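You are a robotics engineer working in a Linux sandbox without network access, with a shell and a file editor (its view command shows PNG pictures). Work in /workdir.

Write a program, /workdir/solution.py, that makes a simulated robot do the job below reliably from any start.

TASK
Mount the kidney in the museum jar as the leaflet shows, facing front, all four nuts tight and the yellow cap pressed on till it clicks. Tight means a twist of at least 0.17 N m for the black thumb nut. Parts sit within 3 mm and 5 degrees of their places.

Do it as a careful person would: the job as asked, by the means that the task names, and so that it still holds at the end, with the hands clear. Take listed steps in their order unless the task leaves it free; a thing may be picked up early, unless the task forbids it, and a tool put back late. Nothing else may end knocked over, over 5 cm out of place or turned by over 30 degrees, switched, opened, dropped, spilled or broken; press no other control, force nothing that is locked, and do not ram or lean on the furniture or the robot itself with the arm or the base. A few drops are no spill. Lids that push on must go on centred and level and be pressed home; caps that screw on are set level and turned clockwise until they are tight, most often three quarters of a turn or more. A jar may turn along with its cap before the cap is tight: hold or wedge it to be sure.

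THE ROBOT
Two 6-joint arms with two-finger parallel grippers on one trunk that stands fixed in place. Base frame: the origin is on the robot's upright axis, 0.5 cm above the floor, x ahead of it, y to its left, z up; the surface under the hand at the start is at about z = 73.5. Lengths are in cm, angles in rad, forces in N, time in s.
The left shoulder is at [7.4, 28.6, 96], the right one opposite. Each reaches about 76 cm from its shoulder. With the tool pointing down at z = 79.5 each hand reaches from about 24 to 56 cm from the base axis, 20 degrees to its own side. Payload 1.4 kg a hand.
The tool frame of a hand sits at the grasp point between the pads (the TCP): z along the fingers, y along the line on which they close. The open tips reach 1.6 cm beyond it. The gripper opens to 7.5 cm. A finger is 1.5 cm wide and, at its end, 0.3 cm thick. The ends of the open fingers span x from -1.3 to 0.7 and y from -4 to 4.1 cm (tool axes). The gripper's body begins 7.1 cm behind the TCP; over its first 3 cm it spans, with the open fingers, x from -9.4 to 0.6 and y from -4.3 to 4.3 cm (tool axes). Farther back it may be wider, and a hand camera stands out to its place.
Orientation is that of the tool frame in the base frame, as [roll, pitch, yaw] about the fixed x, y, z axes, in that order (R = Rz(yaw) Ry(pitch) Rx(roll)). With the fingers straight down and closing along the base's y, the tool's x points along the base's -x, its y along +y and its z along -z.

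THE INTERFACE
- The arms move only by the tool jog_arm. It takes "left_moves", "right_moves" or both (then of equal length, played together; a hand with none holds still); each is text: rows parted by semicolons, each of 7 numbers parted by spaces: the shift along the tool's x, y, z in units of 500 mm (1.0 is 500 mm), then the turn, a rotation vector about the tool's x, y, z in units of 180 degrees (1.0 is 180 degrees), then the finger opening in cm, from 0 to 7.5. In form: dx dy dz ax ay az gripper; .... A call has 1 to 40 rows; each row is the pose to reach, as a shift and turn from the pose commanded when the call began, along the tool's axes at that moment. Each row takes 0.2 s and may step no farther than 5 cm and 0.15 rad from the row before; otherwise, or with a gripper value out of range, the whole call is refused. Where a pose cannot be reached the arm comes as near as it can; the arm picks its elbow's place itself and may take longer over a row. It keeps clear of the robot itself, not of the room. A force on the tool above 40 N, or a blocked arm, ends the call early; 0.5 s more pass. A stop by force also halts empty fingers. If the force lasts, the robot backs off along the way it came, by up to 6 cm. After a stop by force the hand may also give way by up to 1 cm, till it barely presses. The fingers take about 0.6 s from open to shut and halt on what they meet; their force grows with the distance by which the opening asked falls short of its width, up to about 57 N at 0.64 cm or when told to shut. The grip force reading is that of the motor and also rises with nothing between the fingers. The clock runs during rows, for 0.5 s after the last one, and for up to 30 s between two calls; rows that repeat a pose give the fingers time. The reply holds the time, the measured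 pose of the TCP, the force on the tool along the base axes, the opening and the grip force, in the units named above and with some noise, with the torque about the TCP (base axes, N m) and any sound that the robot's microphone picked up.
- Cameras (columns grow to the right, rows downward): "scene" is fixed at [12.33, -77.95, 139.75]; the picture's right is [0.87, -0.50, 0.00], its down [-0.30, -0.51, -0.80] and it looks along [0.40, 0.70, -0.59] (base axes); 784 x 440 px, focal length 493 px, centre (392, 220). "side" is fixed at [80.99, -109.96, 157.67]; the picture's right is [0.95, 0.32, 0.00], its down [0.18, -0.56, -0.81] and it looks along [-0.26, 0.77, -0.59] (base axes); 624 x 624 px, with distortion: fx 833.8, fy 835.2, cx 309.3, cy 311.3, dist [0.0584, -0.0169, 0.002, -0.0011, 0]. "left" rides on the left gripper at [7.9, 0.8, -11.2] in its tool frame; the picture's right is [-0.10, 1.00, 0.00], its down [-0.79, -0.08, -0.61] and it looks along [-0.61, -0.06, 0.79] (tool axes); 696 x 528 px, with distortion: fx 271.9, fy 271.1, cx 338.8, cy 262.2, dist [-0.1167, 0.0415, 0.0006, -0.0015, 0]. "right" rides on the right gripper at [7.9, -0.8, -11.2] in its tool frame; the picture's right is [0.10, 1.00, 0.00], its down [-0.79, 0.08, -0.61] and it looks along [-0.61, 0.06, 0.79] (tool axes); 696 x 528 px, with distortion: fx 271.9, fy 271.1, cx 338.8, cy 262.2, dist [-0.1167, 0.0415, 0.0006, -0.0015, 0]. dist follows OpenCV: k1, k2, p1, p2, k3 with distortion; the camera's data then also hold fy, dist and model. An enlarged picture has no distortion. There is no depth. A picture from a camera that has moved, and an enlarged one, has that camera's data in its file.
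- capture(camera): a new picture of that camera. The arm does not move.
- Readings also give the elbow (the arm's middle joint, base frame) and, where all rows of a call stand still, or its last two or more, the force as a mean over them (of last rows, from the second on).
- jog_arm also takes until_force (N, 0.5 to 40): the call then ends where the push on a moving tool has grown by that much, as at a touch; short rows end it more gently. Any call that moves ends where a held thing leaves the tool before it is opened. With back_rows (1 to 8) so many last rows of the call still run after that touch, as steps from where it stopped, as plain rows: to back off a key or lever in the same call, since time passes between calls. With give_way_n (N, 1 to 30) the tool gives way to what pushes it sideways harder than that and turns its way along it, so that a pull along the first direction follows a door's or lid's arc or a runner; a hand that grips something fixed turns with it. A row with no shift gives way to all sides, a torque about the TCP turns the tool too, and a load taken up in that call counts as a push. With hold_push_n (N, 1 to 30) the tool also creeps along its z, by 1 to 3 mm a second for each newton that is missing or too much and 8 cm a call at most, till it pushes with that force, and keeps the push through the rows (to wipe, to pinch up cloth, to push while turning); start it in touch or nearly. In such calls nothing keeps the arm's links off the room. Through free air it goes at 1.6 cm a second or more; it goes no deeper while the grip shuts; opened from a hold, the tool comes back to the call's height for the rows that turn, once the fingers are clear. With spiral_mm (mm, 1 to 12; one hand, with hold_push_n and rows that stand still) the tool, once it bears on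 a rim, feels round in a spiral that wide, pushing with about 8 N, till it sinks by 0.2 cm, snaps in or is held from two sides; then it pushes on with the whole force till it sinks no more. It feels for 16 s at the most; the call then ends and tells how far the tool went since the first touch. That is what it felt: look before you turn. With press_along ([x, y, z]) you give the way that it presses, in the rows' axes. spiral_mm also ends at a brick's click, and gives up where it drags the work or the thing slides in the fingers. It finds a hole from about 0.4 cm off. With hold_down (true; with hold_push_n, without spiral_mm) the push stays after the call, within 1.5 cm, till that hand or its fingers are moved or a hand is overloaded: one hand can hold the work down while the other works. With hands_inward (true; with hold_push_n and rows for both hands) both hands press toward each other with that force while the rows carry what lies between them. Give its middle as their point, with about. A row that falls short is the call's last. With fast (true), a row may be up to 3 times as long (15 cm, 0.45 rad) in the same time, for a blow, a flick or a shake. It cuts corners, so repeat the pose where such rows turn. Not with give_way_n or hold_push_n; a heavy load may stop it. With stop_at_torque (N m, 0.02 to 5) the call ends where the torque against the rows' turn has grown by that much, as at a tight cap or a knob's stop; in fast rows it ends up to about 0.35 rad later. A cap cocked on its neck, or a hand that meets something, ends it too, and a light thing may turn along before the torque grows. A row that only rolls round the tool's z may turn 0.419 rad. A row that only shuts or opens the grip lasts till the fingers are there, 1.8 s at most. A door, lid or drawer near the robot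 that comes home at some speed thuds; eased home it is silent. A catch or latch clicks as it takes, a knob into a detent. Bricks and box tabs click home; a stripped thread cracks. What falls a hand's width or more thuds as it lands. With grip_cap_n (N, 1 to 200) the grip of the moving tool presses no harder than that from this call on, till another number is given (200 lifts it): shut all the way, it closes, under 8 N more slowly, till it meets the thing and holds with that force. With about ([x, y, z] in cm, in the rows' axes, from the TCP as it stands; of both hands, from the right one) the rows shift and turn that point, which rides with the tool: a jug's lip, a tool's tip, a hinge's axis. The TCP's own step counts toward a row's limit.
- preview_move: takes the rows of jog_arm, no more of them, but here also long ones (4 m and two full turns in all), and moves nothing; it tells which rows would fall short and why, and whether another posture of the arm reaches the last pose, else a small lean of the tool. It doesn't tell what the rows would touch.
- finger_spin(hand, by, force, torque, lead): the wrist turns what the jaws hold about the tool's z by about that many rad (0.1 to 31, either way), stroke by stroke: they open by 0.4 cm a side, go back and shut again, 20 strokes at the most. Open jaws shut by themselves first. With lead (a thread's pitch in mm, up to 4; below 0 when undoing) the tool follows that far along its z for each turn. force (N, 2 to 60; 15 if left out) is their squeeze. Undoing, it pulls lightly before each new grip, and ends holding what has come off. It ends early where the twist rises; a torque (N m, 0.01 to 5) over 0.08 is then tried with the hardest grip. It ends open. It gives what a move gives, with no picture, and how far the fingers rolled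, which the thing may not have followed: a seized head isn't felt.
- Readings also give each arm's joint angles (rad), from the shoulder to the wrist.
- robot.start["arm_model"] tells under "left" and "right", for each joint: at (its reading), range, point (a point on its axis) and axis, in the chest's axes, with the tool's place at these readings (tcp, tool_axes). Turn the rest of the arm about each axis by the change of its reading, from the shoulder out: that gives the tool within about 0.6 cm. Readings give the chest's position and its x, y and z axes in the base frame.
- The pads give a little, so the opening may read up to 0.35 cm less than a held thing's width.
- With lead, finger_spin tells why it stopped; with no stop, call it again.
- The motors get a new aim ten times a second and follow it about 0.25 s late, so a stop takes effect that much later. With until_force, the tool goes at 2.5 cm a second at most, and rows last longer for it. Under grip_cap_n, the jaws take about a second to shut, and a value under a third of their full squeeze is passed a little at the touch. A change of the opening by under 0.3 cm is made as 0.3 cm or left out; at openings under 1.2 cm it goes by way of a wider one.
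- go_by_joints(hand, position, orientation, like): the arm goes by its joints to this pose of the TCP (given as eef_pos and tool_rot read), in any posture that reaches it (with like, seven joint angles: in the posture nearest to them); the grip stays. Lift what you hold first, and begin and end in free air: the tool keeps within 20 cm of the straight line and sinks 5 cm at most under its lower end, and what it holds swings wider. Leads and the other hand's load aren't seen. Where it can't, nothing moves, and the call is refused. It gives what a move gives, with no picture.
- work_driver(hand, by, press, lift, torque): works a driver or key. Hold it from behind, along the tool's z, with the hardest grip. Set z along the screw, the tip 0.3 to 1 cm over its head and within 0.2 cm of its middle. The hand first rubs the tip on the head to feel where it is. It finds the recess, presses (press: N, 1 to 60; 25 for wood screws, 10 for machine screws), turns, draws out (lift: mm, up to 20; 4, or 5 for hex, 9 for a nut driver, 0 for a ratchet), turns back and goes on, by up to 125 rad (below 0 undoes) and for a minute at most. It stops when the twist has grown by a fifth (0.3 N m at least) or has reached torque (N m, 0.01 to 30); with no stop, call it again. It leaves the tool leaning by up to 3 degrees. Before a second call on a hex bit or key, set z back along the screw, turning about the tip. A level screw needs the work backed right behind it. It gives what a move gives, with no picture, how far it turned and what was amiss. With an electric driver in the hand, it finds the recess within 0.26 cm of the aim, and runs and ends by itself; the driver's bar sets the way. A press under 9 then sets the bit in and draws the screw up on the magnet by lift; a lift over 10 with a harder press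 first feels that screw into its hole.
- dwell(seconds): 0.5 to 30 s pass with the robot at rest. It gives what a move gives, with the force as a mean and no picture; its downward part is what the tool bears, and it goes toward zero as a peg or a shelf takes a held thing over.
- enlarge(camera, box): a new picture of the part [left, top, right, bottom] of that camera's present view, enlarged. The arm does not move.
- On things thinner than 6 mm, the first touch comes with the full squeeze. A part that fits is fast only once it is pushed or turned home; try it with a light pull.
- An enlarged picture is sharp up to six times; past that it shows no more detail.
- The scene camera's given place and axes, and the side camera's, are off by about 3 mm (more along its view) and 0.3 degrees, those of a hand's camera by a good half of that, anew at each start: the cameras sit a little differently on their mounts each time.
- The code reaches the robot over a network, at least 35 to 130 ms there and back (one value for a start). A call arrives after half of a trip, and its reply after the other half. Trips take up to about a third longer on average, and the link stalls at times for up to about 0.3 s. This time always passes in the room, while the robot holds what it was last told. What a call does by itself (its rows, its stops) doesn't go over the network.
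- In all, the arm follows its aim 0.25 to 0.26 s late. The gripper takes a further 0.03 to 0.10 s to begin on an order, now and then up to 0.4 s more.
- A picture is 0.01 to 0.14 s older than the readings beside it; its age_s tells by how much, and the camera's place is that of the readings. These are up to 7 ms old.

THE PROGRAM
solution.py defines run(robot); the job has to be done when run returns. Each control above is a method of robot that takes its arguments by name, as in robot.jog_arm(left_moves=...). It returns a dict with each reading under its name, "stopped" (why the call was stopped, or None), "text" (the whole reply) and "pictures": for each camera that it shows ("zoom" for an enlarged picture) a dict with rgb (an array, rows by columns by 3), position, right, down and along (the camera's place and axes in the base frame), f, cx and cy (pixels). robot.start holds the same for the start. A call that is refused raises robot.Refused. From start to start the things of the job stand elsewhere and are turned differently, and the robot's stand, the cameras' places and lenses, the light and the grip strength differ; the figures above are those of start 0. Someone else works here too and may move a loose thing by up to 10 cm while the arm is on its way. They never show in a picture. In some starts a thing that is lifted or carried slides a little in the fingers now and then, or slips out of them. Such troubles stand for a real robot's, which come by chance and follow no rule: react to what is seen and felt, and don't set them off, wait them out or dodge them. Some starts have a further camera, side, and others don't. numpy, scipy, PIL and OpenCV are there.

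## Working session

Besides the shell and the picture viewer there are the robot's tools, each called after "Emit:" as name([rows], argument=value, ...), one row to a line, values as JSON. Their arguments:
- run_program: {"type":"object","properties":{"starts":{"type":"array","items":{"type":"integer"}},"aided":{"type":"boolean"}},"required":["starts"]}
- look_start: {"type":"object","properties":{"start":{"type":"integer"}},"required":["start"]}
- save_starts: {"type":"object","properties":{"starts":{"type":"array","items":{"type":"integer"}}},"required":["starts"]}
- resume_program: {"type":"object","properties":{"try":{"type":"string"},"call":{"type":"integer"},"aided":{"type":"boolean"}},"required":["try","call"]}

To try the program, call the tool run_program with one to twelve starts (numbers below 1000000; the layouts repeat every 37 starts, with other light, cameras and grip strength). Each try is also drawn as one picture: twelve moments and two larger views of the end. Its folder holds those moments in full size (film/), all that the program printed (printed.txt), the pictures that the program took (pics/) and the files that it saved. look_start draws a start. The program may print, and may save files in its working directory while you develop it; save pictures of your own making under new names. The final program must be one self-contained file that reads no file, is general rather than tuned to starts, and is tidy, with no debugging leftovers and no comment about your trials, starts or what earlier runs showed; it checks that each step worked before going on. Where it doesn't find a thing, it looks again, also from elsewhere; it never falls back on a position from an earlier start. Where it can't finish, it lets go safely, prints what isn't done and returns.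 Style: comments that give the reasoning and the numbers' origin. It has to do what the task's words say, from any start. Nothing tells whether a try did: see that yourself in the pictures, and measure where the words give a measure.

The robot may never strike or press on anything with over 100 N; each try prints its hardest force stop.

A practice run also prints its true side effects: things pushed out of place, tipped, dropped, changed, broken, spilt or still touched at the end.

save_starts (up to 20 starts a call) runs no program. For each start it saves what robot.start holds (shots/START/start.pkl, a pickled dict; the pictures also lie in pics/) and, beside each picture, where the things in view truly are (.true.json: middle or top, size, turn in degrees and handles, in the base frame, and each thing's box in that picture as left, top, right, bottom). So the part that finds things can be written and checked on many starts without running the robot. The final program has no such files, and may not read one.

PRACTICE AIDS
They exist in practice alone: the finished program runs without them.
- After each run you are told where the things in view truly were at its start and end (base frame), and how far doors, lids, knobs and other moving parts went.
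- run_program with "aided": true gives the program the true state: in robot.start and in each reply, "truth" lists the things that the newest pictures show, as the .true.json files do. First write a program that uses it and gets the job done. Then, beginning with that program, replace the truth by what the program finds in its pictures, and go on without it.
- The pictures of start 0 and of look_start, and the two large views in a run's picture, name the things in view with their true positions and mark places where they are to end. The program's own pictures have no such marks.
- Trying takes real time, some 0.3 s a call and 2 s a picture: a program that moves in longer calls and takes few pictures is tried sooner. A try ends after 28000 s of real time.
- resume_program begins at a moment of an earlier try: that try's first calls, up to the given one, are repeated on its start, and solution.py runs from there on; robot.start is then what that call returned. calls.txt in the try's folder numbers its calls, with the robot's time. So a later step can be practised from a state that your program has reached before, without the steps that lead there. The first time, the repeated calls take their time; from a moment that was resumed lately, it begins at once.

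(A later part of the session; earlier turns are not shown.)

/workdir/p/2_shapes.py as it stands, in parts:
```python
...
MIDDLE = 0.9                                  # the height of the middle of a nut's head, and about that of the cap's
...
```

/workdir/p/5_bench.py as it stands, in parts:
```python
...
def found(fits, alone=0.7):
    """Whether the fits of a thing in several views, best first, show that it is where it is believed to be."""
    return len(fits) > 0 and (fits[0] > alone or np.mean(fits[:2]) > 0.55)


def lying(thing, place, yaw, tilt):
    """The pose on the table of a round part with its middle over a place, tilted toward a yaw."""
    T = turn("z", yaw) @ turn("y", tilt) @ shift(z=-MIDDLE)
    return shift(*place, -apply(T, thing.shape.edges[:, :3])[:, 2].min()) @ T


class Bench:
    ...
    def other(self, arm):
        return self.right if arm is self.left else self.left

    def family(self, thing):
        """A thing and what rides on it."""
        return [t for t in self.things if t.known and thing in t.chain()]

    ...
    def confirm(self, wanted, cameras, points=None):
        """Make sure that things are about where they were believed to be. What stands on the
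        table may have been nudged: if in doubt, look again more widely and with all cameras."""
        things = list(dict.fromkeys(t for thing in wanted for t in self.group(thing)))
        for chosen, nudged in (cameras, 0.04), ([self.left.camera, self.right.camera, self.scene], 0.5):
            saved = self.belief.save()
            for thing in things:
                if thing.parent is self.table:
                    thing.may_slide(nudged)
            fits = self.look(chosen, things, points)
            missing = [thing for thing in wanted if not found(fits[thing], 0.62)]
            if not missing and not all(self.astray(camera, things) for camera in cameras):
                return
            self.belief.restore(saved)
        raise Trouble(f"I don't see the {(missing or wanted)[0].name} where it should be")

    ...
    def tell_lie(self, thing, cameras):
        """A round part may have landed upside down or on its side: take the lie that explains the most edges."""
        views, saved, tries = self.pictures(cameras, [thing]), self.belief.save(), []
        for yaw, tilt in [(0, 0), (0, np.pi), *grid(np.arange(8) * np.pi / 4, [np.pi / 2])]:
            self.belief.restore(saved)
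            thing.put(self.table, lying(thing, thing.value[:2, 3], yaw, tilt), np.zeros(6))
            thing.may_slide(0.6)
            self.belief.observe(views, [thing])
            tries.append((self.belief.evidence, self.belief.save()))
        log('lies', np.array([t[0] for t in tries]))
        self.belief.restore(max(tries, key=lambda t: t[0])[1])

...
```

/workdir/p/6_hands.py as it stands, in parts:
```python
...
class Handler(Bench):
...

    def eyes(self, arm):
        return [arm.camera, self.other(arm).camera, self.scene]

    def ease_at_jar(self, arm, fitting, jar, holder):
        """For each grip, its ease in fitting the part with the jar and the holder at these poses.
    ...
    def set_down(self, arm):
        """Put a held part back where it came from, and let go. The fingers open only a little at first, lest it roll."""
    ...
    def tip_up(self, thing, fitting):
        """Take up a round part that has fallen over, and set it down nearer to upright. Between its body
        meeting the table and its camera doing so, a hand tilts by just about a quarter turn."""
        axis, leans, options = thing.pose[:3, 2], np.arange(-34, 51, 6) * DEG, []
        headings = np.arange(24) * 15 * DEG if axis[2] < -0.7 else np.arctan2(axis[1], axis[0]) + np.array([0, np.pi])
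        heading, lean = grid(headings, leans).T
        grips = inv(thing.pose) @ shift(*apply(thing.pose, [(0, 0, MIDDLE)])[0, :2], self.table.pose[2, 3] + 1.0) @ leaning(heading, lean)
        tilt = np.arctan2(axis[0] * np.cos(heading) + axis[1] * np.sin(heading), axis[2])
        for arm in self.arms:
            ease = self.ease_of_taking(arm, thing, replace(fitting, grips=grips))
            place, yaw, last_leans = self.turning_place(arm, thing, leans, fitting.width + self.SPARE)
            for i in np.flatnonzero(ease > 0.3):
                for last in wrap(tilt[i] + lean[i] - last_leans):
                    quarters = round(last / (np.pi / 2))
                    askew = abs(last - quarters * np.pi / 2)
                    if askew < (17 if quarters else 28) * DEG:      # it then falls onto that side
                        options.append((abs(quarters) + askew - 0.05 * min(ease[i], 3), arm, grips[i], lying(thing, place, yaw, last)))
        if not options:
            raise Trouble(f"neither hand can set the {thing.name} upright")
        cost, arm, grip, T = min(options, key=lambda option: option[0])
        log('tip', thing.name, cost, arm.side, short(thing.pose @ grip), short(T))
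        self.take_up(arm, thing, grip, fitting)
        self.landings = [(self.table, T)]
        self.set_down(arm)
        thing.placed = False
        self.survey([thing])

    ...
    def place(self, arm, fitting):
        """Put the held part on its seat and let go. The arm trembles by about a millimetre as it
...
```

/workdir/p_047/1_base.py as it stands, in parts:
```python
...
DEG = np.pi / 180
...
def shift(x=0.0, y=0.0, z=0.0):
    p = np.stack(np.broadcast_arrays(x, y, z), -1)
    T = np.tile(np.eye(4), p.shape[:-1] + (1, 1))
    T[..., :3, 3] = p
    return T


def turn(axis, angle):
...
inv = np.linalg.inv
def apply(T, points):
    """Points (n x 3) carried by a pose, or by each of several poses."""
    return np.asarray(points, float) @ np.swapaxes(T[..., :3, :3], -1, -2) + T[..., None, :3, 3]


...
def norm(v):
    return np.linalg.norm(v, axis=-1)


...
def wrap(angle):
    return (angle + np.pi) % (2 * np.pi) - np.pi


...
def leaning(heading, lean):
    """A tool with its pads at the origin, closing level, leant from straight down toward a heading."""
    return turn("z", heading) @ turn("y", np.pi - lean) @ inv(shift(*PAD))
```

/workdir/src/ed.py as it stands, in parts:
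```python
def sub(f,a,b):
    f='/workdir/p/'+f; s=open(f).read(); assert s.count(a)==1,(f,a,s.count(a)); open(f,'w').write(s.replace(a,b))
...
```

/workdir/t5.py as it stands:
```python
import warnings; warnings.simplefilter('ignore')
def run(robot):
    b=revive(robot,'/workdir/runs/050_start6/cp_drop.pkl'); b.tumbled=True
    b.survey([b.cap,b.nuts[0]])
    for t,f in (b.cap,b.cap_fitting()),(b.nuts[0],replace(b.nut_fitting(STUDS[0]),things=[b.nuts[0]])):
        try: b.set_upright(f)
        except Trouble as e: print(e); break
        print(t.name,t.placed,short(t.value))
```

```bash
cd /workdir && cat p/8_job.py
```

```text
# ---------------------------------------------------------------------------
# The job.
# ---------------------------------------------------------------------------

class Job(Slider):
    NUT_GRIP = 1.1         # the pads' height on a nut: the fingertips then clear the lid by 3 mm
    NUT_OPENING = 3.6
    # A nut is tight from 0.17 N m. Friction and noise add up to 0.08 to the reading; the jar turns along at 0.6.
    TIGHT, AMPLY_TIGHT = 0.27, 0.33

    def __init__(self, robot):
        super().__init__(robot)
        self.snapped = False

    # -- How each part is held and where it goes ------------------------------

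    def sheet_fitting(self, sheet):
        """By the top edge, where the hand keeps clear of the kidney and of the jar's studs. There is no
        room to open the fingers inside the jar, so the sheet slides the last bit down its groove alone."""
        x, heading, lean = grid((-4.3, -3.3, -1.5, 1.5, 3.3, 4.3), (0, np.pi), np.arange(30, 88, 3) * DEG).T
        grips, hand = shift(x, 0, SHEET_HEIGHT - 0.45) @ leaning(heading, lean), hand_balls(1.1)
        seat, free = shift(0, REAR_GROOVE if sheet is self.plate else FRONT_GROOVE, JAR_FLOOR), 2.0
        tools = shift(z=free) @ seat @ grips
        room = np.minimum(box_distance(apply(tools, hand[:, :3]), self.jar.shape.boxes),
                          box_distance(apply(grips, hand[:, :3]), sheet.shape.boxes)) - hand[:, 3]
        room = np.c_[room, hand_shape(1.1).distance(apply(inv(tools), self.jar.shape.points)) + 0.1]
        return Fitting([sheet], grips[room.min(1) > 0.1], 0.45, 50, seat[None], grid(both(5.1), [0], [0]),
                       FLANGE_TOP - JAR_FLOOR, free, spots=((-2, 0, SHEET_HEIGHT), (2, 0, SHEET_HEIGHT)))

    def gasket_fitting(self):
        """Across the middle of a long side. On its rest the fingertips can reach past it."""
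        y, heading, lean = grid(both(4.05), [0, np.pi], np.arange(15, 56, 2.5) * DEG).T
        z = max(GASKET_THICKNESS, PAD_HEIGHT - (self.gasket.pose - self.table.pose)[2, 3])
        return Fitting([self.gasket], shift(0, y, z) @ leaning(heading, lean), 2.5, 15,
                       shift(z=FLANGE_TOP) @ turn("z", [0, np.pi]), np.c_[STUDS, np.zeros(4)], STUD_TOP - FLANGE_TOP, 0.3,
                       spots=tuple(grid(both(4.3), both(4.05), [GASKET_THICKNESS])))

    def lid_fitting(self):
        """By the neck; where that is hard to get at, by its top and with the very fingertips."""
        z = FLANGE_TOP + GASKET_THICKNESS
        fitting = Fitting([self.lid], round_grips(1.9), 2.0, 45,
                          shift(z=z) @ turn("z", [0, np.pi]), np.c_[STUDS, np.zeros(4)], STUD_TOP - z, 0)
        return fitting if self.best_grip(fitting)[0] > self.EASY else replace(fitting, grips=round_grips(2.3, 0.3, 2))

    def nut_fitting(self, stud):
        loose = [nut for nut in self.nuts if nut.placed and nut.parent is not self.jar]
        return Fitting(loose, round_grips(1.0), NUT_WIDTH, 30, shift(*stud, LID_TOP) @ ANY_TURN, np.zeros((1, 3)),
                       STUD_TOP - LID_TOP, THREAD_START, THREAD_START)

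    def cap_fitting(self):
        seat = shift(*self.lid.value[:2, 3], LID_TOP - LID_THICKNESS + NECK_TOP - CAP_DEPTH)
        return Fitting([self.cap], round_grips(1.0), CAP_WIDTH, 15, seat @ ANY_TURN, np.zeros((1, 3)),
                       CAP_DEPTH, 0.3, CAP_SNAP)

    # -- Making the work reachable ---------------------------------------------

    def nearer_arm(self, thing):
        return min(self.arms, key=lambda arm: norm((arm.shoulder.pose - thing.pose)[:3, 3]))

    def turn_jar_for_sheets(self):
        """Turn the jar so that the sheets go in with ease. Those out of reach yet can be had in any grip, by turning the holder."""
        tasks = []
        for sheet in self.family(self.holder)[1:]:
            fitting = self.sheet_fitting(sheet)
            ease, arm, _, _ = self.best_grip(fitting)
            if ease > self.EASY:
                tasks.append((arm, replace(fitting, grips=fitting.grips[self.ease_of_taking(arm, sheet, fitting) > self.EASY])))
            else:
                tasks.append((self.nearer_arm(sheet), fitting))

        def ease_at(poses):
            return np.min([self.ease_at_jar(*task, poses, self.holder.pose).max(-1) for task in tasks], 0)
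        if ease_at(self.jar.pose) < self.EASY:
            self.bring_in_reach(self.jar, ease_at, 0, 40)

    def turn_jar_for_closing(self):
        """Turn the jar so that gasket and lid go on with ease, and so that it isn't in the way of the hand
        that takes them. After that it can't be held by its flange any more: this is how it will end."""
        def ease_with(pose):
            now, self.jar.value = self.jar.value, inv(self.table.pose) @ pose
            ease = min(self.best_grip(fitting)[0] for fitting in (self.gasket_fitting(), self.lid_fitting()))
            self.jar.value = now
            return max(ease, 0.0)
        if ease_with(self.jar.pose) < self.EASY or self.far(self.jar, self.jar.pose) > 0.8:
            self.bring_in_reach(self.jar, np.vectorize(ease_with, signature="(4,4)->()"), 0, 20)

    def turn_holder(self):
        """Turn the holder so that the nearer arm can take its sheets with grips that also do at the jar."""
        arm = self.nearer_arm(self.holder)
        fittings = [self.sheet_fitting(sheet) for sheet in self.family(self.holder)[1:]]

        def ease_of(fitting, poses):
            tools = shift(z=[[0], [self.RISE]]) @ fitting.things[0].value @ fitting.grips
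            taking = arm.solve(poses[..., None, None, :, :] @ tools)[1].min(-2)
            return np.minimum(taking, self.ease_at_jar(arm, fitting, self.jar.pose, poses) + 0.5).max(-1)
        self.bring_in_reach(self.holder, lambda poses: np.min([ease_of(f, poses) for f in fittings], 0), 8, 84)

    def draw_lid(self, inward):
        """Where the lid's neck lies too far out, draw it 3 cm nearer. The fingertips would slide on its
        glass, so the hand is rolled a little and hooks the corner of one into the nearest hole."""
        holes = np.c_[STUDS, np.full(4, LID_THICKNESS)]
        opening, corner = 3.0, (0.45, -1.62, 1.6)
        grips = round_grips(0) @ shift(*PAD) @ turn("z", 12 * DEG) @ inv(shift(*corner))
        arm, tool = self.point_at(self.lid, holes[np.argmax(apply(self.lid.pose, holes) @ inward)], grips, opening, 4)
        for way in np.arange(-0.3, 3.1, 0.3):
            arm.kick(shift(*way * inward) @ tool, np.clip(2 * way, 0, 2) * inward - [0, 0, 3])
            log('draw', way, (arm.pose - tool)[:3, 3], arm.force)
        self.lid.value = shift(*(arm.pose - tool)[:2, 3] / 2) @ self.lid.value
        self.lid.may_slide(1.2)
        self.withdraw(arm)
        self.confirm([self.lid], self.eyes(arm))

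    # -- The steps. Each can be begun anew after a mishap. -----------------------

    def find_fingers(self):
        for arm in self.arms:
            arm.find_fingers()

    def find_all(self):
        """Find what stands on the table. Where someone else has moved a thing, that is its place from now on."""
        before = {thing: thing.pose for thing in self.homes if thing is not self.sliding}
        things = [self.gasket, self.holder, self.jar, self.lid, self.cap, *self.nuts]
        self.survey([thing for thing in things if thing.parent is self.table or not thing.placed])
        for thing in self.holder, self.jar:
            if thing not in self.homes or thing in before and norm((thing.pose - before[thing])[:2, 3]) > 2.5:
                self.homes[thing] = thing.pose
        self.sliding = None

    def on_seat(self, fitting):
        """The part that is on that seat or over it, if any."""
        name, place = (fitting.things + self.nuts)[0].name, fitting.seats[0][:2, 3]
        return next((t for t in self.family(self.jar) if t.name == name and norm(t.value[:2, 3] - place) < 1.5), None)

    def sits(self, thing, fitting):
        """Grooves, studs and neck guide a part that is down to well within 3 mm; one that has missed them
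        or is cocked stands high."""
        step = min((gap(seat, thing.value) for seat in fitting.seats), key=lambda step: abs(step[5]))
        return norm(step[:2]) < 0.5 and step[2] < fitting.rest + 0.15 and (thing.round or norm(step[3:]) < 4 * DEG)

    def fit(self, fitting):
        """Bring a part to its seat, unless one is there already, and check that it sits. One that
        doesn't is pushed down lightly, or taken and put on anew where it has no spot for that."""
        thing = self.on_seat(fitting)
        if not thing:
            self.set_upright(fitting)
        if not thing or not (self.sits(thing, fitting) or fitting.spots):
            arm = next((arm for arm in self.arms if arm.held), None)
            arm = arm or self.fetch(replace(fitting, things=[thing]) if thing else fitting)
            thing = arm.held
            self.place(arm, fitting)
        elif not self.sits(thing, fitting):
            self.press(thing, fitting, max(fitting.spots, key=lambda spot: apply(thing.pose, [spot])[0, 2]), 4)
        if not self.sits(thing, fitting):
            raise Trouble(f"the {thing.name} doesn't sit right")
        return thing

    def fit_sheet(self, sheet):
        if not sheet.known:
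            raise Trouble(f"the {sheet.name} has fallen, and can't be taken up lying flat")
        fitting = self.sheet_fitting(sheet)
        if sheet.parent is self.holder and self.best_grip(fitting)[0] < self.EASY:
            self.turn_jar_for_sheets()
            if self.best_grip(fitting)[0] < self.EASY:
                self.turn_holder()
        self.fit(fitting)
        sheet.tracked = False      # in its groove it can't move, and it shows badly through the glass

    def prepare_closing(self):
        arm, grips = self.nearer_arm(self.lid), self.lid_fitting().grips
        for _ in range(3):
            if self.comfort(arm, self.lid.pose @ grips, ignoring=self.things, spare=0.1).max() < 1.0:
                self.draw_lid(np.r_[unit((arm.shoulder.pose - self.lid.pose)[:2, 3]), 0])
        if self.gasket.parent is not self.jar:
            self.turn_jar_for_closing()

    def fit_lid(self):
        if self.lid.parent is self.table:
            self.prepare_closing()      # someone may have moved it since
        self.fit(self.lid_fitting())

    def round_nut(self, nut, headings, lean):
        return shift(*nut.pose[:3, 3] + [0, 0, self.NUT_GRIP]) @ leaning(headings, lean)

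    def plan_stroke(self, nut):
        """The wrists can't point straight down at the jar's top. A hand turns a nut by swinging round it,
        leaning; this finds the arm, lean and clockwise headings of the longest such stroke. It is made
        blind, so unless it gets very short it keeps 2 cm from the full reach, where the readings run off."""
        headings = np.arange(168, -169, -8) * DEG
        raised = shift(z=LID_TOP + THREAD_START - nut.value[2, 3])
        options = []
        for arm in self.arms:
            for lean in np.arange(20, 57, 4) * DEG:
                poses = raised @ self.round_nut(nut, headings, lean)
                ease = self.comfort(arm, poses, self.NUT_OPENING, [nut], THREAD_START)
                reach = inverse(inv(arm.shoulder.pose) @ poses)[1]
                for spare, enough in (2, np.inf), (1.1, 7):
                    runs = np.split(headings, np.flatnonzero(np.r_[True, ((ease < 0.5) | (reach < spare))[1:]]))
                    stroke = max(runs, key=len)[1:]
                    options.append((min(len(stroke), enough) + spare - 4 * abs(lean - 35 * DEG), arm, lean, stroke))
        _, arm, lean, headings = max(options, key=lambda option: option[0])
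        if len(headings) < 4:
            raise Trouble("neither hand can turn the nut")
        return arm, lean, headings

    def gap_under(self, nut, arm):
        """By sight, how far a nut still is from the lid."""
        around = apply(nut.pose, grid(both(3), both(3), (-1.5, 2)))
        self.confirm([nut], self.eyes(arm), around)
        log('gap %.3f' % (nut.value[2, 3] - LID_TOP))
        return nut.value[2, 3] - LID_TOP

    def swing_back(self, arm, postures):
        """Open the fingers and go back to the first of a stroke's postures. A finger that still
        touches the nut counts as holding it, and the robot stops once where it comes free."""
        for _ in range(3):
            with suppress(Slipped):
                arm.fingers(self.NUT_OPENING)
                return arm.follow(postures[norm(postures - arm.q).argmin()::-1], 7)
        raise Trouble("the fingers don't come free of the nut")

    def run_down(self, nut, arm, lean, headings):
        """Turn a nut down to the lid with a grip so light that the fingers slip when it gets there."""
        force, idle = 14, 0
        per_stroke = PITCH * np.ptp(headings) / (2 * np.pi)
        left = self.gap_under(nut, arm)
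        while left > 0.015:
            count = int(np.clip(left / per_stroke, 1, 6))
            nut.value = shift(z=-min(left, count * per_stroke) / 2) @ nut.value
            nut.loosen([0.01, 0.01, count * per_stroke / 2, 0.01, 0.01, 0])
            for _ in range(count):
                poses = self.round_nut(nut, headings, lean)
                postures = arm.solve(poses)[0]
                arm.settle(poses[0], within=0.15, tries=3)
                self.pinch(arm, nut, NUT_WIDTH, force)
                with suppress(Slipped):
                    arm.follow(postures, 7)
                self.swing_back(arm, postures)
            before, left = left, self.gap_under(nut, arm)
            if before - left < 0.4 * count * per_stroke:
                if left < 0.04:
                    return
                force, idle = force + 8, idle + 1
                if idle == 4:
                    raise Trouble("the nut doesn't go down its thread")

    def twist(self, arm, postures):
        """Turn a gripped nut in small steps, and return the most twist that lasted for three of them. It
        shows in the torque reading and, at 9 N m a rad, in how far the soft wrist stays behind its command."""
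        twists, most = [0, 0], 0
        with suppress(Slipped):
            for posture in postures[1:]:
                arm.play([posture + arm.trim] * 4)
                twists.append(min(arm.torque[2], 9 * (jacobian(arm.q) @ (arm.q - posture))[5]))
                log('twist %.2f' % twists[-1], arm.torque[2], arm.width)
                most = max(most, np.mean(twists[-3:]))
                if most > self.AMPLY_TIGHT:
                    break
        return most

    def tighten(self, nut, arm, lean, headings):
        """With the hardest grip, turn on till the nut is tight, by a full turn at most."""
        for _ in range(int(2 * np.pi / np.ptp(headings)) + 1):
            poses, before = self.round_nut(nut, headings, lean), self.jar.pose
            postures = arm.solve(poses)[0]
            arm.settle(poses[0], within=0.12)
            self.pinch(arm, nut, NUT_WIDTH, 200)
            twist = self.twist(arm, postures)
            self.swing_back(arm, postures)
            self.jar.may_slide(0.15)
            nut.loosen([0, 0, 0.02, 0, 0, 0])
            left = self.gap_under(nut, arm)
            if twist > self.TIGHT:
                if left > 0.06:
                    raise Trouble("the nut jams above the lid")
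                return
            if abs(gap(before, self.jar.pose)[5]) > 5 * DEG:
                raise Trouble("the jar turns along with the nut")
        raise Trouble("the nut doesn't get tight")

    def fit_nut(self, stud):
        nut = self.fit(self.nut_fitting(stud))
        arm, lean, headings = self.plan_stroke(nut)
        log('stroke', arm.side, lean / DEG, headings[[0, -1]] / DEG)
        poses = self.round_nut(nut, headings, lean)
        arm.fingers(self.NUT_OPENING)
        self.travel(arm, shift(z=2) @ poses[len(poses) // 2], poses)
        self.gap_under(nut, arm)
        poses = self.round_nut(nut, headings[len(headings) // 2::-1], lean)
        arm.settle(shift(z=1.3) @ poses[0], within=0.15)
        arm.glide(poses[0])
        arm.follow(arm.solve(poses)[0])
        self.run_down(nut, arm, lean, headings)
        self.tighten(nut, arm, lean, headings)
        self.withdraw(arm)

    def fit_cap(self):
        fitting = self.cap_fitting()
        self.fit(fitting)
        self.snapped = self.snapped or self.press(self.cap, fitting, (0, 0, CAP_HEIGHT), 36)      # it takes up to about 25 N
        if not self.snapped and self.offset(self.cap, fitting.seats[0])[2] > 0.3 * CAP_SNAP:
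            raise Trouble("the cap hasn't clicked home")

    def finish(self):
        for arm in self.arms:
            self.park(arm)

    def steps(self):
        yield "finding the fingertips", self.find_fingers
        yield "finding the parts", self.find_all
        yield "the blue plate in the rear groove", lambda: self.fit_sheet(self.plate)
        yield "the kidney mount in the front groove", lambda: self.fit_sheet(self.mount)
        yield "putting the holder back", lambda: self.put_back(self.holder)
        yield "bringing gasket and lid within reach", self.prepare_closing
        yield "the gasket on the jar", lambda: self.fit(self.gasket_fitting())
        yield "the lid on the gasket", self.fit_lid
        for number, stud in enumerate(STUDS, 1):
            yield f"nut {number} on and tight", lambda stud=stud: self.fit_nut(stud)
        yield "the cap pressed on", self.fit_cap
        yield "clearing the hands", self.finish

    # -- Mishaps -----------------------------------------------------------------

    def trace(self, thing, arm):
        """Look whether a part that has slipped out has dropped onto its seat or back into its slot."""
        last = thing.pose
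        thing.placed, self.tumbled = False, True
        for parent, T in self.landings:
            if parent is not self.table and norm((parent.pose @ T - last)[:2, 3]) < 2:
                saved = self.belief.save()
                thing.put(parent, T, self.slip(thing))
                if found(self.look(self.eyes(arm), self.group(thing))[thing]):
                    return
                self.belief.restore(saved)

    def set_upright(self, fitting):
        for arm in self.arms:
            if arm.held and self.landings[0][1][2, 2] < 0.99:      # a mishap came while it was being turned over
                self.set_down(arm)
        for thing in fitting.things:
            for _ in range(5):
                if thing.parent is self.table and thing.value[2, 2] < 0.9:
                    self.tip_up(thing, fitting)

    def recover(self):
        """Get the hands out from among the things, and find out anew where everything is."""
        self.on_reply(self.robot.dwell(seconds=1.5))
        for arm in self.arms:
            thing = arm.held
            if thing and arm.width < 0.08:
                arm.held = None
                arm.fingers(4.5)
                self.trace(thing, arm)
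            elif thing:
                thing.loosen(2 * self.slip(thing))
            elif arm.opening < arm.width - 0.1:
                arm.fingers(min(arm.width + 1.2, 7.5))
            for _ in range(4):
                if self.room(arm, arm.q, ignoring=[self.other(arm)]) < 1.5:
                    self.withdraw(arm)
        self.find_all()

    def attempt(self, step):
        """Do a step, beginning it anew after a mishap. Tells whether it got done."""
        for tries in range(5):
            try:
                if tries:
                    self.recover()
                step()
                return True
            except (Trouble, self.robot.Refused) as trouble:
                print(f"Mishap: {trouble}")
        return False

    def give_up(self):
        for action in self.set_down, self.park:
            for arm in self.arms:
                try:
                    action(arm)
                except (Trouble, self.robot.Refused) as trouble:
                    print(f"Mishap: {trouble}")


def run(robot):
    job = Job(robot)
    steps = list(job.steps())
    for done, (_, step) in enumerate(steps):
        if not job.attempt(step):
            job.give_up()
            print("Not done: " + "; ".join(name for name, _ in steps[done:]))
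            return
    print("The kidney is mounted and the jar is closed.")
```

```bash
cd /workdir && cat p/1_base.py | sed -n 1,110p; cat src/ed.py; grep -n "MIDDLE" p/2_shapes.py
```

```text
"""Mount the kidney in the museum jar, in the order of the leaflet.

HEADER
"""
import re
from contextlib import suppress
from dataclasses import dataclass, replace
from functools import lru_cache

import cv2
import numpy as np
from scipy.linalg import block_diag
from scipy.spatial import ConvexHull
from scipy.spatial.distance import cdist
from scipy.spatial.transform import Rotation

DEG = np.pi / 180


class Trouble(Exception):
    """A step did not work out."""


class Slipped(Trouble):
    """The fingers lost their hold on something."""


# ---------------------------------------------------------------------------
# Poses are 4 x 4 matrices. These helpers broadcast over arrays of them.
# ---------------------------------------------------------------------------

def shift(x=0.0, y=0.0, z=0.0):
    p = np.stack(np.broadcast_arrays(x, y, z), -1)
    T = np.tile(np.eye(4), p.shape[:-1] + (1, 1))
    T[..., :3, 3] = p
    return T


def turn(axis, angle):
    i, j = {"x": (1, 2), "y": (2, 0), "z": (0, 1)}[axis]
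    T = np.tile(np.eye(4), np.shape(angle) + (1, 1))
    T[..., i, i] = T[..., j, j] = np.cos(angle)
    T[..., j, i] = np.sin(angle)
    T[..., i, j] = -np.sin(angle)
    return T


inv = np.linalg.inv


def apply(T, points):
    """Points (n x 3) carried by a pose, or by each of several poses."""
    return np.asarray(points, float) @ np.swapaxes(T[..., :3, :3], -1, -2) + T[..., None, :3, 3]


def nudge(T, step):
    """T after a shift and a rotation vector, both in its own axes."""
    D = shift(*step[:3])
    D[:3, :3] = Rotation.from_rotvec(step[3:]).as_matrix()
    return T @ D


def gap(A, B):
    """The step that nudges A into B."""
    D = inv(A) @ B
    return np.r_[D[:3, 3], Rotation.from_matrix(D[:3, :3]).as_rotvec()]


def norm(v):
    return np.linalg.norm(v, axis=-1)


def unit(v):
    return np.asarray(v, float) / np.maximum(norm(v), 1e-12)[..., None]


def yaw_of(T):
    return np.arctan2(T[..., 1, 0], T[..., 0, 0])


def wrap(angle):
    return (angle + np.pi) % (2 * np.pi) - np.pi


def grid(*values):
    """All combinations of the given values, one to a row."""
    return np.stack(np.meshgrid(*values, indexing="ij"), -1).reshape(-1, len(values)).astype(float)


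# ---------------------------------------------------------------------------
# Kinematics. Lengths and limits are those of robot.start["arm_model"], with
# each joint counted from the posture in which the upper arm stands upright and
# the forearm and the hand point straight ahead.
# ---------------------------------------------------------------------------

SHOULDERS = {"left": shift(6, 30, 96), "right": shift(6, -30, 96)}
JOINTS = [("z", (0, 0, 0)), ("y", (2, 0, 0)), ("y", (0, 0, 26.4)),
          ("y", (24.5, 0, 6)), ("z", (7.4, 0, 0)), ("x", (0, 0, 0))]
WRIST_TO_TOOL = shift(16.63, 0, -4.4) @ turn("y", np.pi / 2)
LOWEST = np.array([-2.5, -1.535, -1.3, -1.535, -1.535, -2.059])      # the elbow stays just short of straight
HIGHEST = np.array([2.5, 2.059, 1.483, 1.535, 1.535, 2.059])
PAD = (-0.05, 0.0, 1.0)    # the middle of a fingertip's gripping face, in tool axes
PAD_HEIGHT = 0.78          # how far the tip's lowest corner lies under it, at 25 to 55 degrees of lean


def links(q):
    """The frames of the six joints and of the tool, seen from the shoulder."""
    T, frames = np.eye(4), []
    for i, (axis, offset) in enumerate(JOINTS):
        T = T @ shift(*offset) @ turn(axis, q[..., i])

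def sub(f,a,b):
    f='/workdir/p/'+f; s=open(f).read(); assert s.count(a)==1,(f,a,s.count(a)); open(f,'w').write(s.replace(a,b))
def between(f,a,b,new):
    f='/workdir/p/'+f; s=open(f).read(); i=s.index(a); j=s.index(b,i) if b else len(s); open(f,'w').write(s[:i]+new+s[j:])
26:MIDDLE = 0.9                                  # the height of the middle of a nut's head, and about that of the cap's
```

```bash
cd /workdir && cat > /tmp/e.py <<'E'
import sys; sys.path.insert(0,'src')
from ed import *
sub('5_bench.py','''def lying(thing, place, yaw, tilt):
    """The pose on the table of a round part with its middle over a place, tilted toward a yaw."""
    T = turn("z", yaw) @ turn("y", tilt) @ shift(z=-MIDDLE)
    return shift(*place, -apply(T, thing.shape.edges[:, :3])[:, 2].min()) @ T
''','''def lying(thing, place, T):
    """The pose on the table of a round part that is turned like T, with its middle over a place."""
    return shift(*place - apply(T, [(0, 0, MIDDLE)])[0, :2], -apply(T, thing.shape.edges[:, :3])[:, 2].min()) @ T
''')
sub('5_bench.py','''lying(thing, thing.value[:2, 3], yaw, tilt)''','''lying(thing, thing.value[:2, 3], turn("z", yaw) @ turn("y", tilt))''')
sub('6_hands.py','''        tilt = np.arctan2(axis[0] * np.cos(heading) + axis[1] * np.sin(heading), axis[2])
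''','')
sub('6_hands.py','''                for last in wrap(tilt[i] + lean[i] - last_leans):
                    quarters = round(last / (np.pi / 2))
                    askew = abs(last - quarters * np.pi / 2)
                    if askew < (17 if quarters else 28) * DEG:      # it then falls onto that side
                        options.append((abs(quarters) + askew - 0.05 * min(ease[i], 3), arm, grips[i], lying(thing, place, yaw, last)))
''','''                for T in leaning(yaw, last_leans) @ inv(grips[i]):
                    tilt = np.arctan2(norm(T[:2, 2]), T[2, 2])
                    quarters = round(tilt / (np.pi / 2))
                    askew = abs(tilt - quarters * np.pi / 2)
                    if askew < (17 if quarters else 28) * DEG:      # it then falls onto that side
                        options.append((quarters + askew - 0.05 * min(ease[i], 3), arm, grips[i], T))
''')
sub('6_hands.py','''        self.landings = [(self.table, T)]
        self.set_down(arm)''','''        self.landings = [(self.table, lying(thing, place, T))]
        self.set_down(arm)''')
sub('6_hands.py','''arm, grips[i], T))''','''arm, grips[i], place, T))''')
sub('6_hands.py','''cost, arm, grip, T = min''','''cost, arm, grip, place, T = min''')
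E
python /tmp/e.py && ./mk t5.py
```

```text
(no output)
```

Emit:
resume_program(try="050_start6", call=119, aided=true)

```text
start 6: the program ran to its end; ended at 402 s after 101 calls; force stops 0; side effects: jar nut1 on the floor; picture: runs/052_start6/film.png
truly, at the start (base frame, cm): blue backing plate middle [70.9, 27.8, 80.3], turned -88.0 degrees; kidney mount middle [63.8, 27.6, 80.3], turned -88.0 degrees; red fibre gasket middle [48.0, 32.0, 75.5], turned -72.0 degrees; clear jar lid middle [59.3, -14.0, 75.3], turned -98.0 degrees; black thumb nut middle [38.3, -8.7, 74.6], turned 0.0 degrees; black thumb nut middle [41.7, -15.2, 74.6], turned -18.0 degrees; black thumb nut middle [40.2, 2.7, 74.6], turned -66.0 degrees; black thumb nut middle [45.4, -4.9, 74.6], turned 8.0 degrees; yellow filler cap middle [40.2, -22.4, 74.7], turned 103.0 degrees; gasket rest middle [48.0, 32.0, 74.6], turned -72.0 degrees; museum jar middle [55.9, 9.0, 82.2], turned -90.0 degrees; plate holder middle [67.3, 27.7, 75.6], turned -88.0 degrees
truly, at the end (base frame, cm): blue backing plate middle [70.9, 27.8, 80.3], turned -88.0 degrees; kidney mount middle [63.8, 27.6, 80.3], turned -88.0 degrees; red fibre gasket middle [48.0, 32.0, 75.5], turned -72.0 degrees; clear jar lid middle [59.3, -14.0, 75.3], turned -98.0 degrees; black thumb nut middle [12.7, 14.3, 5.3], turned -152.0 degrees; black thumb nut middle [40.2, 2.7, 74.6], turned -66.0 degrees; black thumb nut middle [48.2, 10.4, 74.6], turned 107.0 degrees; yellow filler cap middle [41.3, -28.1, 74.7], turned 85.0 degrees; museum jar middle [55.9, 9.0, 82.2], turned -90.0 degrees; gasket rest middle [48.0, 32.0, 74.6], turned -72.0 degrees; plate holder middle [67.3, 27.7,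 75.6], turned -88.0 degrees
cap True (41.00 -28.14 -0.00 | -0.0 -0.0 0.0)
I don't see the nut where it should be
```

```bash
cd /workdir && ./L 052.6 'tip cap' guess 150 | tail -70
```

```text
[141 128s] tip cap 0.9547197427682464 right (43.07 -27.38 75.93 | 180.0 -34.0 105.0) (-0.10 0.59 0.06 | -96.2 14.9 -171.6)
[146 149s] o040 0.2s r:0.95 cap (42.95 -26.88 1.60 | 180.0 0.0 -180.0) d0.02
[149 152s] o041 0.2s r:0.97 cap (42.97 -26.89 1.60 | 180.0 0.0 -180.0) d0.02
[152 157s] shut 2.6
[170 194s] o042 3.2s l:-0.00 r:-0.01 s:-0.15 cap (40.80 -27.58 0.00 | 0.0 0.0 0.0) d0.00
[170 197s] o043 3.3s l:-0.04 r:0.02 s:-0.08 cap (40.80 -27.58 1.60 | 180.0 0.0 180.0) d0.00
[170 200s] o044 3.3s l:-0.00 r:-0.02 s:-0.12 cap (39.90 -27.58 1.35 | -0.0 90.0 0.0) d0.00
[170 203s] o045 2.9s l:0.03 r:0.04 s:0.42 cap (39.76 -28.14 1.35 | -9.2 90.0 0.0) d0.42
[170 204s] o046 0.3s l:0.96 r:0.94 s:0.76 cap (41.10 -28.38 1.35 | -99.8 90.0 0.0) d0.32
[170 205s] o047 1.1s l:0.96 r:0.94 s:0.76 cap (41.19 -28.32 1.35 | -99.8 90.0 0.0) d0.27
[170 208s] o048 2.9s l:0.51 r:0.09 s:0.07 cap (41.64 -27.73 1.35 | -162.8 90.0 0.0) d0.16
[170 208s] o049 0.3s l:0.92 r:0.93 s:0.98 cap (40.96 -26.77 1.35 | 80.1 90.0 0.0) d0.51
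[170 208s] o050 0.3s l:0.92 r:0.93 s:0.98 cap (40.87 -26.81 1.35 | 80.1 90.0 0.0) d0.14
[170 209s] o051 0.3s l:0.92 r:0.93 s:0.98 cap (40.79 -26.81 1.35 | 80.1 90.0 0.0) d0.64
[170 209s] lies [ 7.22 6.69 10.2 9.96 23.28 23.29 8.78 27.29 27.29 27.3 ]
[174 222s] o052 0.2s l:0.92 r:0.94 s:0.98 cap (40.79 -26.80 1.35 | 80.0 90.0 0.0) d0.00
[174 241s] tip cap -0.045280259368784645 right (41.04 -28.20 75.90 | -180.0 -34.0 100.0) (-0.08 0.44 -0.86 | 0.0 6.0 -80.0)
[179 259s] o053 0.1s r:0.98 cap (40.80 -26.78 1.35 | 80.3 90.0 0.0) d0.03
[183 263s] o054 0.1s r:0.96 cap (40.80 -26.77 1.35 | 80.3 90.0 0.0) d0.00
[185 266s] shut 2.6
[202 295s] o055 0.3s l:0.97 r:0.97 s:0.98 cap (40.99 -28.14 0.00 | -0.0 -0.0 0.0) d0.43
[202 298s] o056 2.6s l:0.54 r:0.60 s:0.57 cap (41.00 -28.17 1.60 | -180.0 0.0 180.0) d0.45
[202 301s] o057 3.5s l:0.47 r:0.00 s:0.12 cap (39.53 -27.85 1.35 | -20.5 90.0 0.0) d0.41
[202 304s] o058 3.1s l:0.48 r:-0.03 s:0.05 cap (40.25 -28.09 1.35 | -51.2 90.0 0.0) d0.30
[202 308s] o059 3.1s l:-0.10 r:-0.01 s:-0.07 cap (40.82 -28.65 1.35 | -90.0 90.0 0.0) d0.00
[202 311s] o060 2.9s l:0.54 r:0.07 s:0.10 cap (41.16 -28.44 1.35 | -112.0 90.0 0.0) d0.30
[202 313s] o061 2.9s l:0.46 r:0.00 s:0.07 cap (41.47 -27.53 1.35 | -172.8 90.0 0.0) d0.33
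[202 317s] o062 3.3s l:-0.09 r:-0.03 s:0.10 cap (41.46 -27.11 1.35 | 135.0 90.0 0.0) d0.00
[202 320s] o063 3.4s l:0.09 r:0.16 s:-0.06 cap (40.82 -26.85 1.35 | 90.0 90.0 0.0) d0.00
[202 324s] o064 3.4s l:0.16 r:0.02 s:-0.07 cap (40.19 -27.11 1.35 | 45.0 90.0 0.0) d0.00
[202 324s] lies [24.49 18.5 9.25 9.44 8.38 8.65 9.93 8. 9.89 8.93]
[206 342s] o065 0.2s l:0.97 r:0.97 s:0.98 cap (41.00 -28.14 -0.00 | -0.0 -0.0 0.0) d0.00
[206 361s] tip nut 1.0362003193437275 left (47.19 10.37 75.64 | 180.0 50.0 180.0) (0.07 -0.39 0.04 | 180.0 -84.0 100.0)
[212 379s] o066 0.3s l:0.67 nut (47.91 10.35 1.40 | 180.0 0.0 180.0) d0.08
[217 384s] o067 0.4s l:0.50 nut (47.89 10.33 1.40 | 180.0 0.0 180.0) d0.03
[220 387s] o068 1.5s l:0.53 s:0.45 nut (48.37 10.14 1.40 | 180.0 0.0 180.0) d0.51
[220 387s] TROUBLE I don't see the nut where it should be
```

```bash
cd /workdir && ./m 052.6 3 520 'o066*' 'o067*' 'o068*' 'o039*'; grep -n "def nut_shape" -A22 p/2_shapes.py; grep -n "def cap_shape" -A14 p/2_shapes.py
```

```text
171:def nut_shape():
172-    s = Shape()
173-    s.box(both(1.1), both(1.1), (0, NUT_HEIGHT))
174-    s.convex(lathe([(0.75, 0), (0.75, 0.45)]), "dark", 0.7)
175-    s.convex(lathe([(1.17, 0.42), (1.28, 0.52), (1.28, 1.2), (1.17, 1.3)]), "dark", 0.5)
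176-    s.convex(lathe([(1.17, 1.3), (1.17, NUT_HEIGHT)]), "plain", 1.0, 1.0, above=1.3)      # its top shines grey
177-    s.opening(lathe([(0.275, NUT_HEIGHT)]), "bright", 2.0)
178-    s.opening(lathe([(0.275, 0)]), "bright", 2.0, facing=-1)
179-    s.opening(lathe([(0.73, 0)]), "plain", 2.0, facing=-1)      # the collar's end shines too, when it is up
180-    return s
181-
182-
183-def cap_shape():
184-    s = Shape()
185-    s.box(both(1.2), both(1.2), (0, CAP_HEIGHT))
186-    s.convex(lathe([(1.35, 0), (1.35, 1.5), (1.25, CAP_HEIGHT)]), "yellow")
187-    s.opening(lathe([(1.03, 0)]), "plain", facing=-1)
188-    return s
189-
190-
191-# A finger from its tip to its root: tool z, the x of its two edges, and its thickness.
192-FINGER = np.array([(1.6, -0.55, 0.45, 0.22), (0, -1.75, 0.65, 0.48), (-1, -2.45, 0.67, 0.65), (-3, -3.9, 0.75, 1.33),
193-                   (-4.4, -5.3, 0.85, 1.85), (-5.7, -9.3, 1.0, 2.4), (-9, -9.4, 1.0, 2.4)])
183:def cap_shape():
184-    s = Shape()
185-    s.box(both(1.2), both(1.2), (0, CAP_HEIGHT))
186-    s.convex(lathe([(1.35, 0), (1.35, 1.5), (1.25, CAP_HEIGHT)]), "yellow")
187-    s.opening(lathe([(1.03, 0)]), "plain", facing=-1)
188-    return s
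189-
190-
191-# A finger from its tip to its root: tool z, the x of its two edges, and its thickness.
192-FINGER = np.array([(1.6, -0.55, 0.45, 0.22), (0, -1.75, 0.65, 0.48), (-1, -2.45, 0.67, 0.65), (-3, -3.9, 0.75, 1.33),
193-                   (-4.4, -5.3, 0.85, 1.85), (-5.7, -9.3, 1.0, 2.4), (-9, -9.4, 1.0, 2.4)])
194-
195-
196-def finger_outline(opening):
197-    """The fingertips as the hand's own camera sees them: the mean over many mountings of the camera."""
```

View /workdir/v/m.jpg

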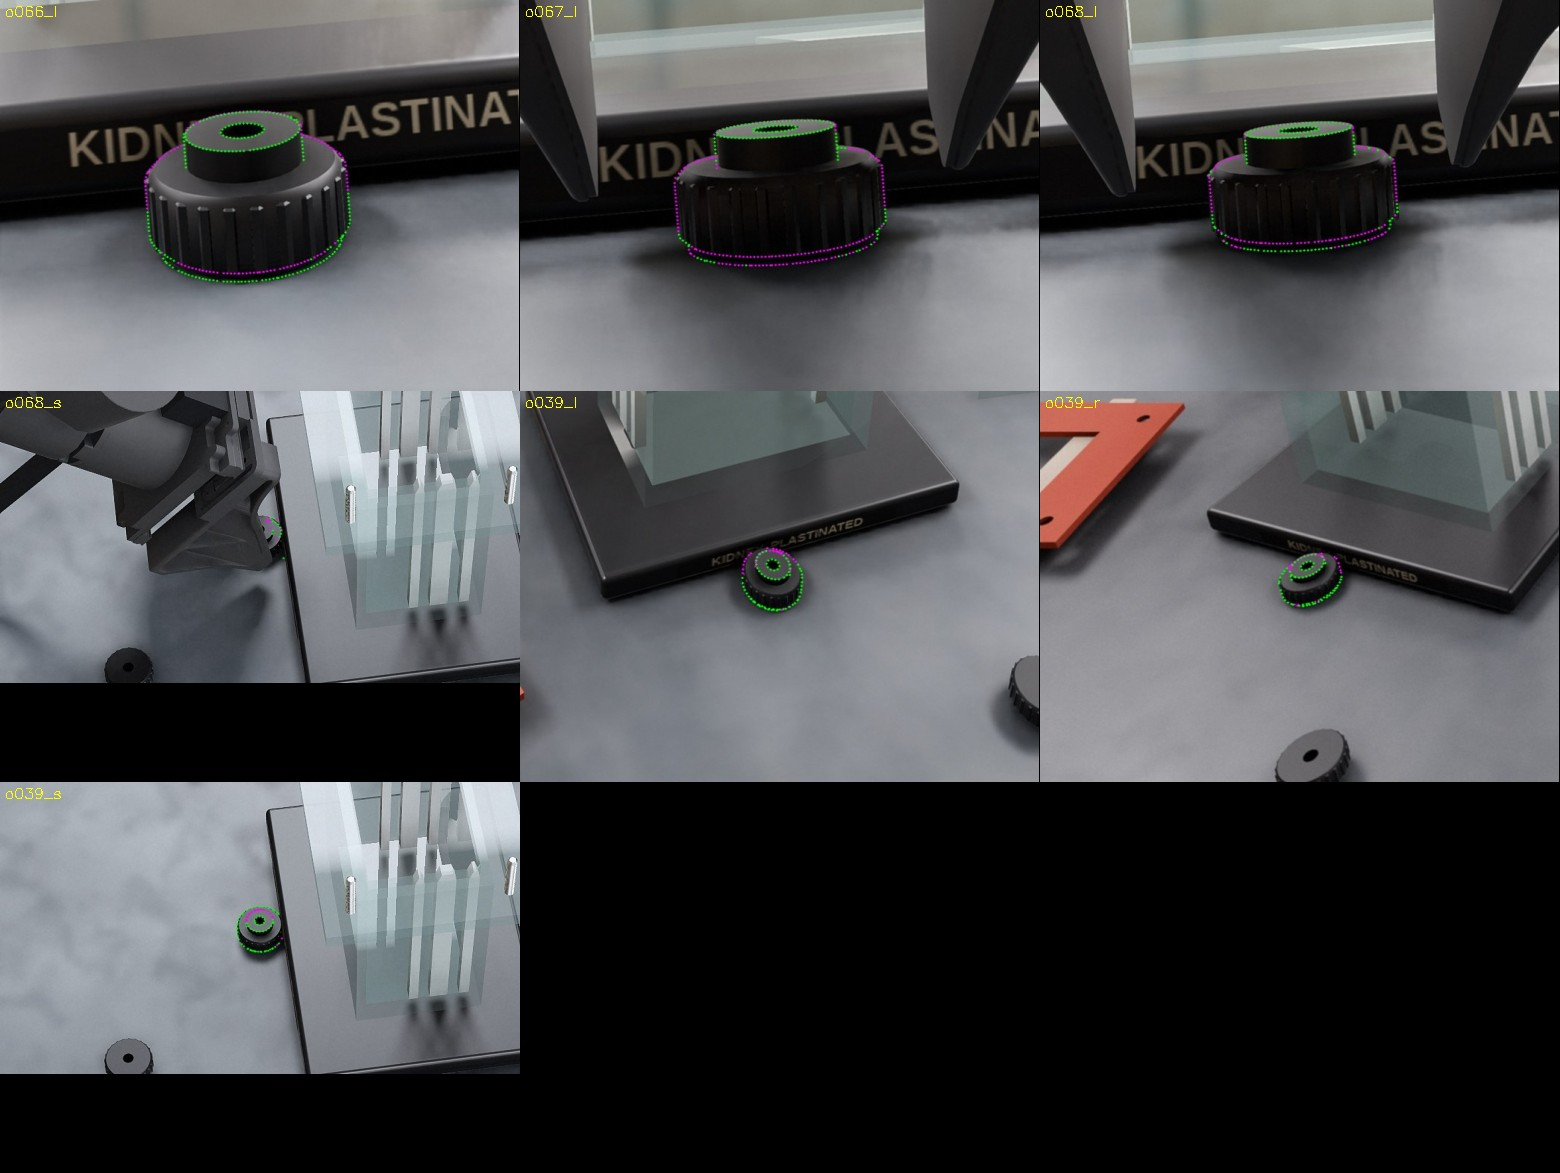

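```bash
cd /workdir && cat > /tmp/e.py <<'E'
import sys; sys.path.insert(0,'src')
from ed import *
sub('5_bench.py','''        table may have been nudged: if in doubt, look again more widely and with all cameras."""''','''        table may have been nudged: if in doubt, look again more widely and with all cameras.
        Half the outline of a nut will then do: no more of it shows before the jar's black foot."""''')
sub('5_bench.py','''        for chosen, nudged in (cameras, 0.04), ([self.left.camera, self.right.camera, self.scene], 0.5):''','''        for chosen, nudged, least in (cameras, 0.04, 0.62), (self.eyes(self.left), 0.5, 0.47):''')
sub('5_bench.py','''if not found(fits[thing], 0.62)]''','''if not found(fits[thing], least if thing in self.nuts else 0.62)]''')
sub('6_hands.py','''    def eyes(self, arm):
        return [arm.camera, self.other(arm).camera, self.scene]

''','')
sub('5_bench.py','''    def family(self, thing):''','''    def eyes(self, arm):
        return [arm.camera, self.other(arm).camera, self.scene]

    def family(self, thing):''')
E
python /tmp/e.py && ./mk t5.py
```

```text
(no output)
```

Emit:
resume_program(try="050_start6", call=119)

```text
start 6: the program ran to its end; ended at 485 s after 142 calls; force stops 0; side effects: jar nut1 on the floor; picture: runs/053_start6/film.png
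truly, at the start (base frame, cm): blue backing plate middle [70.9, 27.8, 80.3], turned -88.0 degrees; kidney mount middle [63.8, 27.6, 80.3], turned -88.0 degrees; red fibre gasket middle [48.0, 32.0, 75.5], turned -72.0 degrees; clear jar lid middle [59.3, -14.0, 75.3], turned -98.0 degrees; black thumb nut middle [38.3, -8.7, 74.6], turned 0.0 degrees; black thumb nut middle [41.7, -15.2, 74.6], turned -18.0 degrees; black thumb nut middle [40.2, 2.7, 74.6], turned -66.0 degrees; black thumb nut middle [45.4, -4.9, 74.6], turned 8.0 degrees; yellow filler cap middle [40.2, -22.4, 74.7], turned 103.0 degrees; gasket rest middle [48.0, 32.0, 74.6], turned -72.0 degrees; museum jar middle [55.9, 9.0, 82.2], turned -90.0 degrees; plate holder middle [67.3, 27.7, 75.6], turned -88.0 degrees
truly, at the end (base frame, cm): blue backing plate middle [70.9, 27.8, 80.3], turned -88.0 degrees; kidney mount middle [63.8, 27.6, 80.3], turned -88.0 degrees; red fibre gasket middle [48.0, 32.0, 75.5], turned -72.0 degrees; clear jar lid middle [59.3, -14.0, 75.3], turned -98.0 degrees; black thumb nut middle [12.7, 14.3, 5.3], turned -152.0 degrees; black thumb nut middle [40.2, 2.7, 74.6], turned -66.0 degrees; black thumb nut middle [37.3, 15.7, 75.1], turned 10.0 degrees; yellow filler cap middle [41.1, -27.9, 74.7], turned 89.0 degrees; gasket rest middle [48.0, 32.0, 74.6], turned -72.0 degrees; museum jar middle [55.9, 9.0, 82.2], turned -90.0 degrees; plate holder middle [67.3, 27.7, 75.6], turned -88.0 degrees
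cap True (40.81 -27.93 -0.00 | -0.0 -0.0 0.0)
I don't see the nut where it should be
```

```bash
cd /workdir && ./L 053.6 'tip nut' guess 150 | tail -50; ./m 053.6 3 520 $(./L 053.6 'tip nut' guess 150 | grep -o ' o[0-9][0-9][0-9] ' | tail -3 | sed 's/ //g; s/$/*/')
```

```text
[207 354s] tip nut 1.0359431795752556 left (47.17 10.35 75.66 | 180.0 50.0 180.0) (0.07 -0.39 0.04 | -180.0 -84.0 100.0)
[212 370s] o066 0.2s l:0.67 nut (47.90 10.34 1.40 | 180.0 0.0 180.0) d0.07
[216 373s] o067 0.4s l:0.50 nut (47.88 10.33 1.40 | 180.0 0.0 180.0) d0.02
[219 377s] o068 1.4s l:0.52 s:-0.37 nut (47.71 10.33 1.40 | 180.0 0.0 180.0) d0.19
[223 381s] shut 2.2
[240 412s] o069 2.6s l:0.02 r:0.08 s:0.45 nut (36.95 15.78 -0.00 | 0.0 -0.0 0.0) d0.10
[240 414s] o070 2.7s l:0.03 r:0.19 s:0.49 nut (36.89 16.22 1.40 | -180.0 0.0 -180.0) d0.53
[240 417s] o071 2.9s l:0.01 r:0.06 s:-0.06 nut (36.00 15.69 1.28 | -0.0 90.0 0.0) d0.00
[240 420s] o072 2.7s l:0.02 r:0.01 s:0.41 nut (35.88 15.09 1.28 | -12.9 90.0 0.0) d0.39
[240 420s] o073 0.3s l:0.83 r:0.77 s:0.77 nut (37.10 14.80 1.28 | -99.8 90.0 0.0) d0.20
[240 421s] o074 0.3s l:0.83 r:0.78 s:0.77 nut (37.19 14.79 1.28 | -99.8 90.0 0.0) d0.44
[240 424s] o075 2.9s l:-0.05 r:-0.00 s:0.01 nut (37.80 15.69 1.28 | -180.0 90.0 0.0) d0.00
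[240 426s] o076 2.6s l:0.27 r:0.69 s:0.70 nut (36.93 16.53 1.28 | 80.0 90.0 0.0) d0.64
[240 428s] o077 1.5s l:0.27 r:0.69 s:0.70 nut (36.83 16.54 1.28 | 79.9 90.0 0.0) d0.08
[240 429s] o078 1.5s l:0.27 r:0.69 s:0.71 nut (36.73 16.53 1.28 | 79.8 90.0 0.0) d0.50
[240 429s] lies [11.28 12.03 9.34 8.83 25.46 25.52 7.64 15.99 16.4 16.29]
[244 444s] o079 0.2s l:0.80 r:0.77 s:0.75 nut (37.19 14.79 1.28 | -99.7 90.0 0.0) d0.00
[244 461s] tip nut -0.04528021256430141 left (36.91 16.46 75.71 | 180.0 50.0 99.7) (0.06 -0.37 -0.87 | -0.0 6.0 100.0)
[250 478s] o080 0.4s l:0.52 nut (37.26 14.84 1.28 | -99.3 90.0 0.0) d0.09
[254 483s] o081 1.7s l:0.51 r:0.77 s:0.78 nut (37.23 14.81 1.28 | -99.2 90.0 0.0) d0.05
[257 487s] o082 0.4s l:0.07 nut (37.23 14.81 1.28 | -99.2 90.0 0.0) d0.00
[261 492s] o083 1.6s l:0.04 r:0.72 s:0.78 nut (37.24 14.81 1.28 | -99.3 90.0 0.0) d0.00
[261 492s] TROUBLE I don't see the nut where it should be
```

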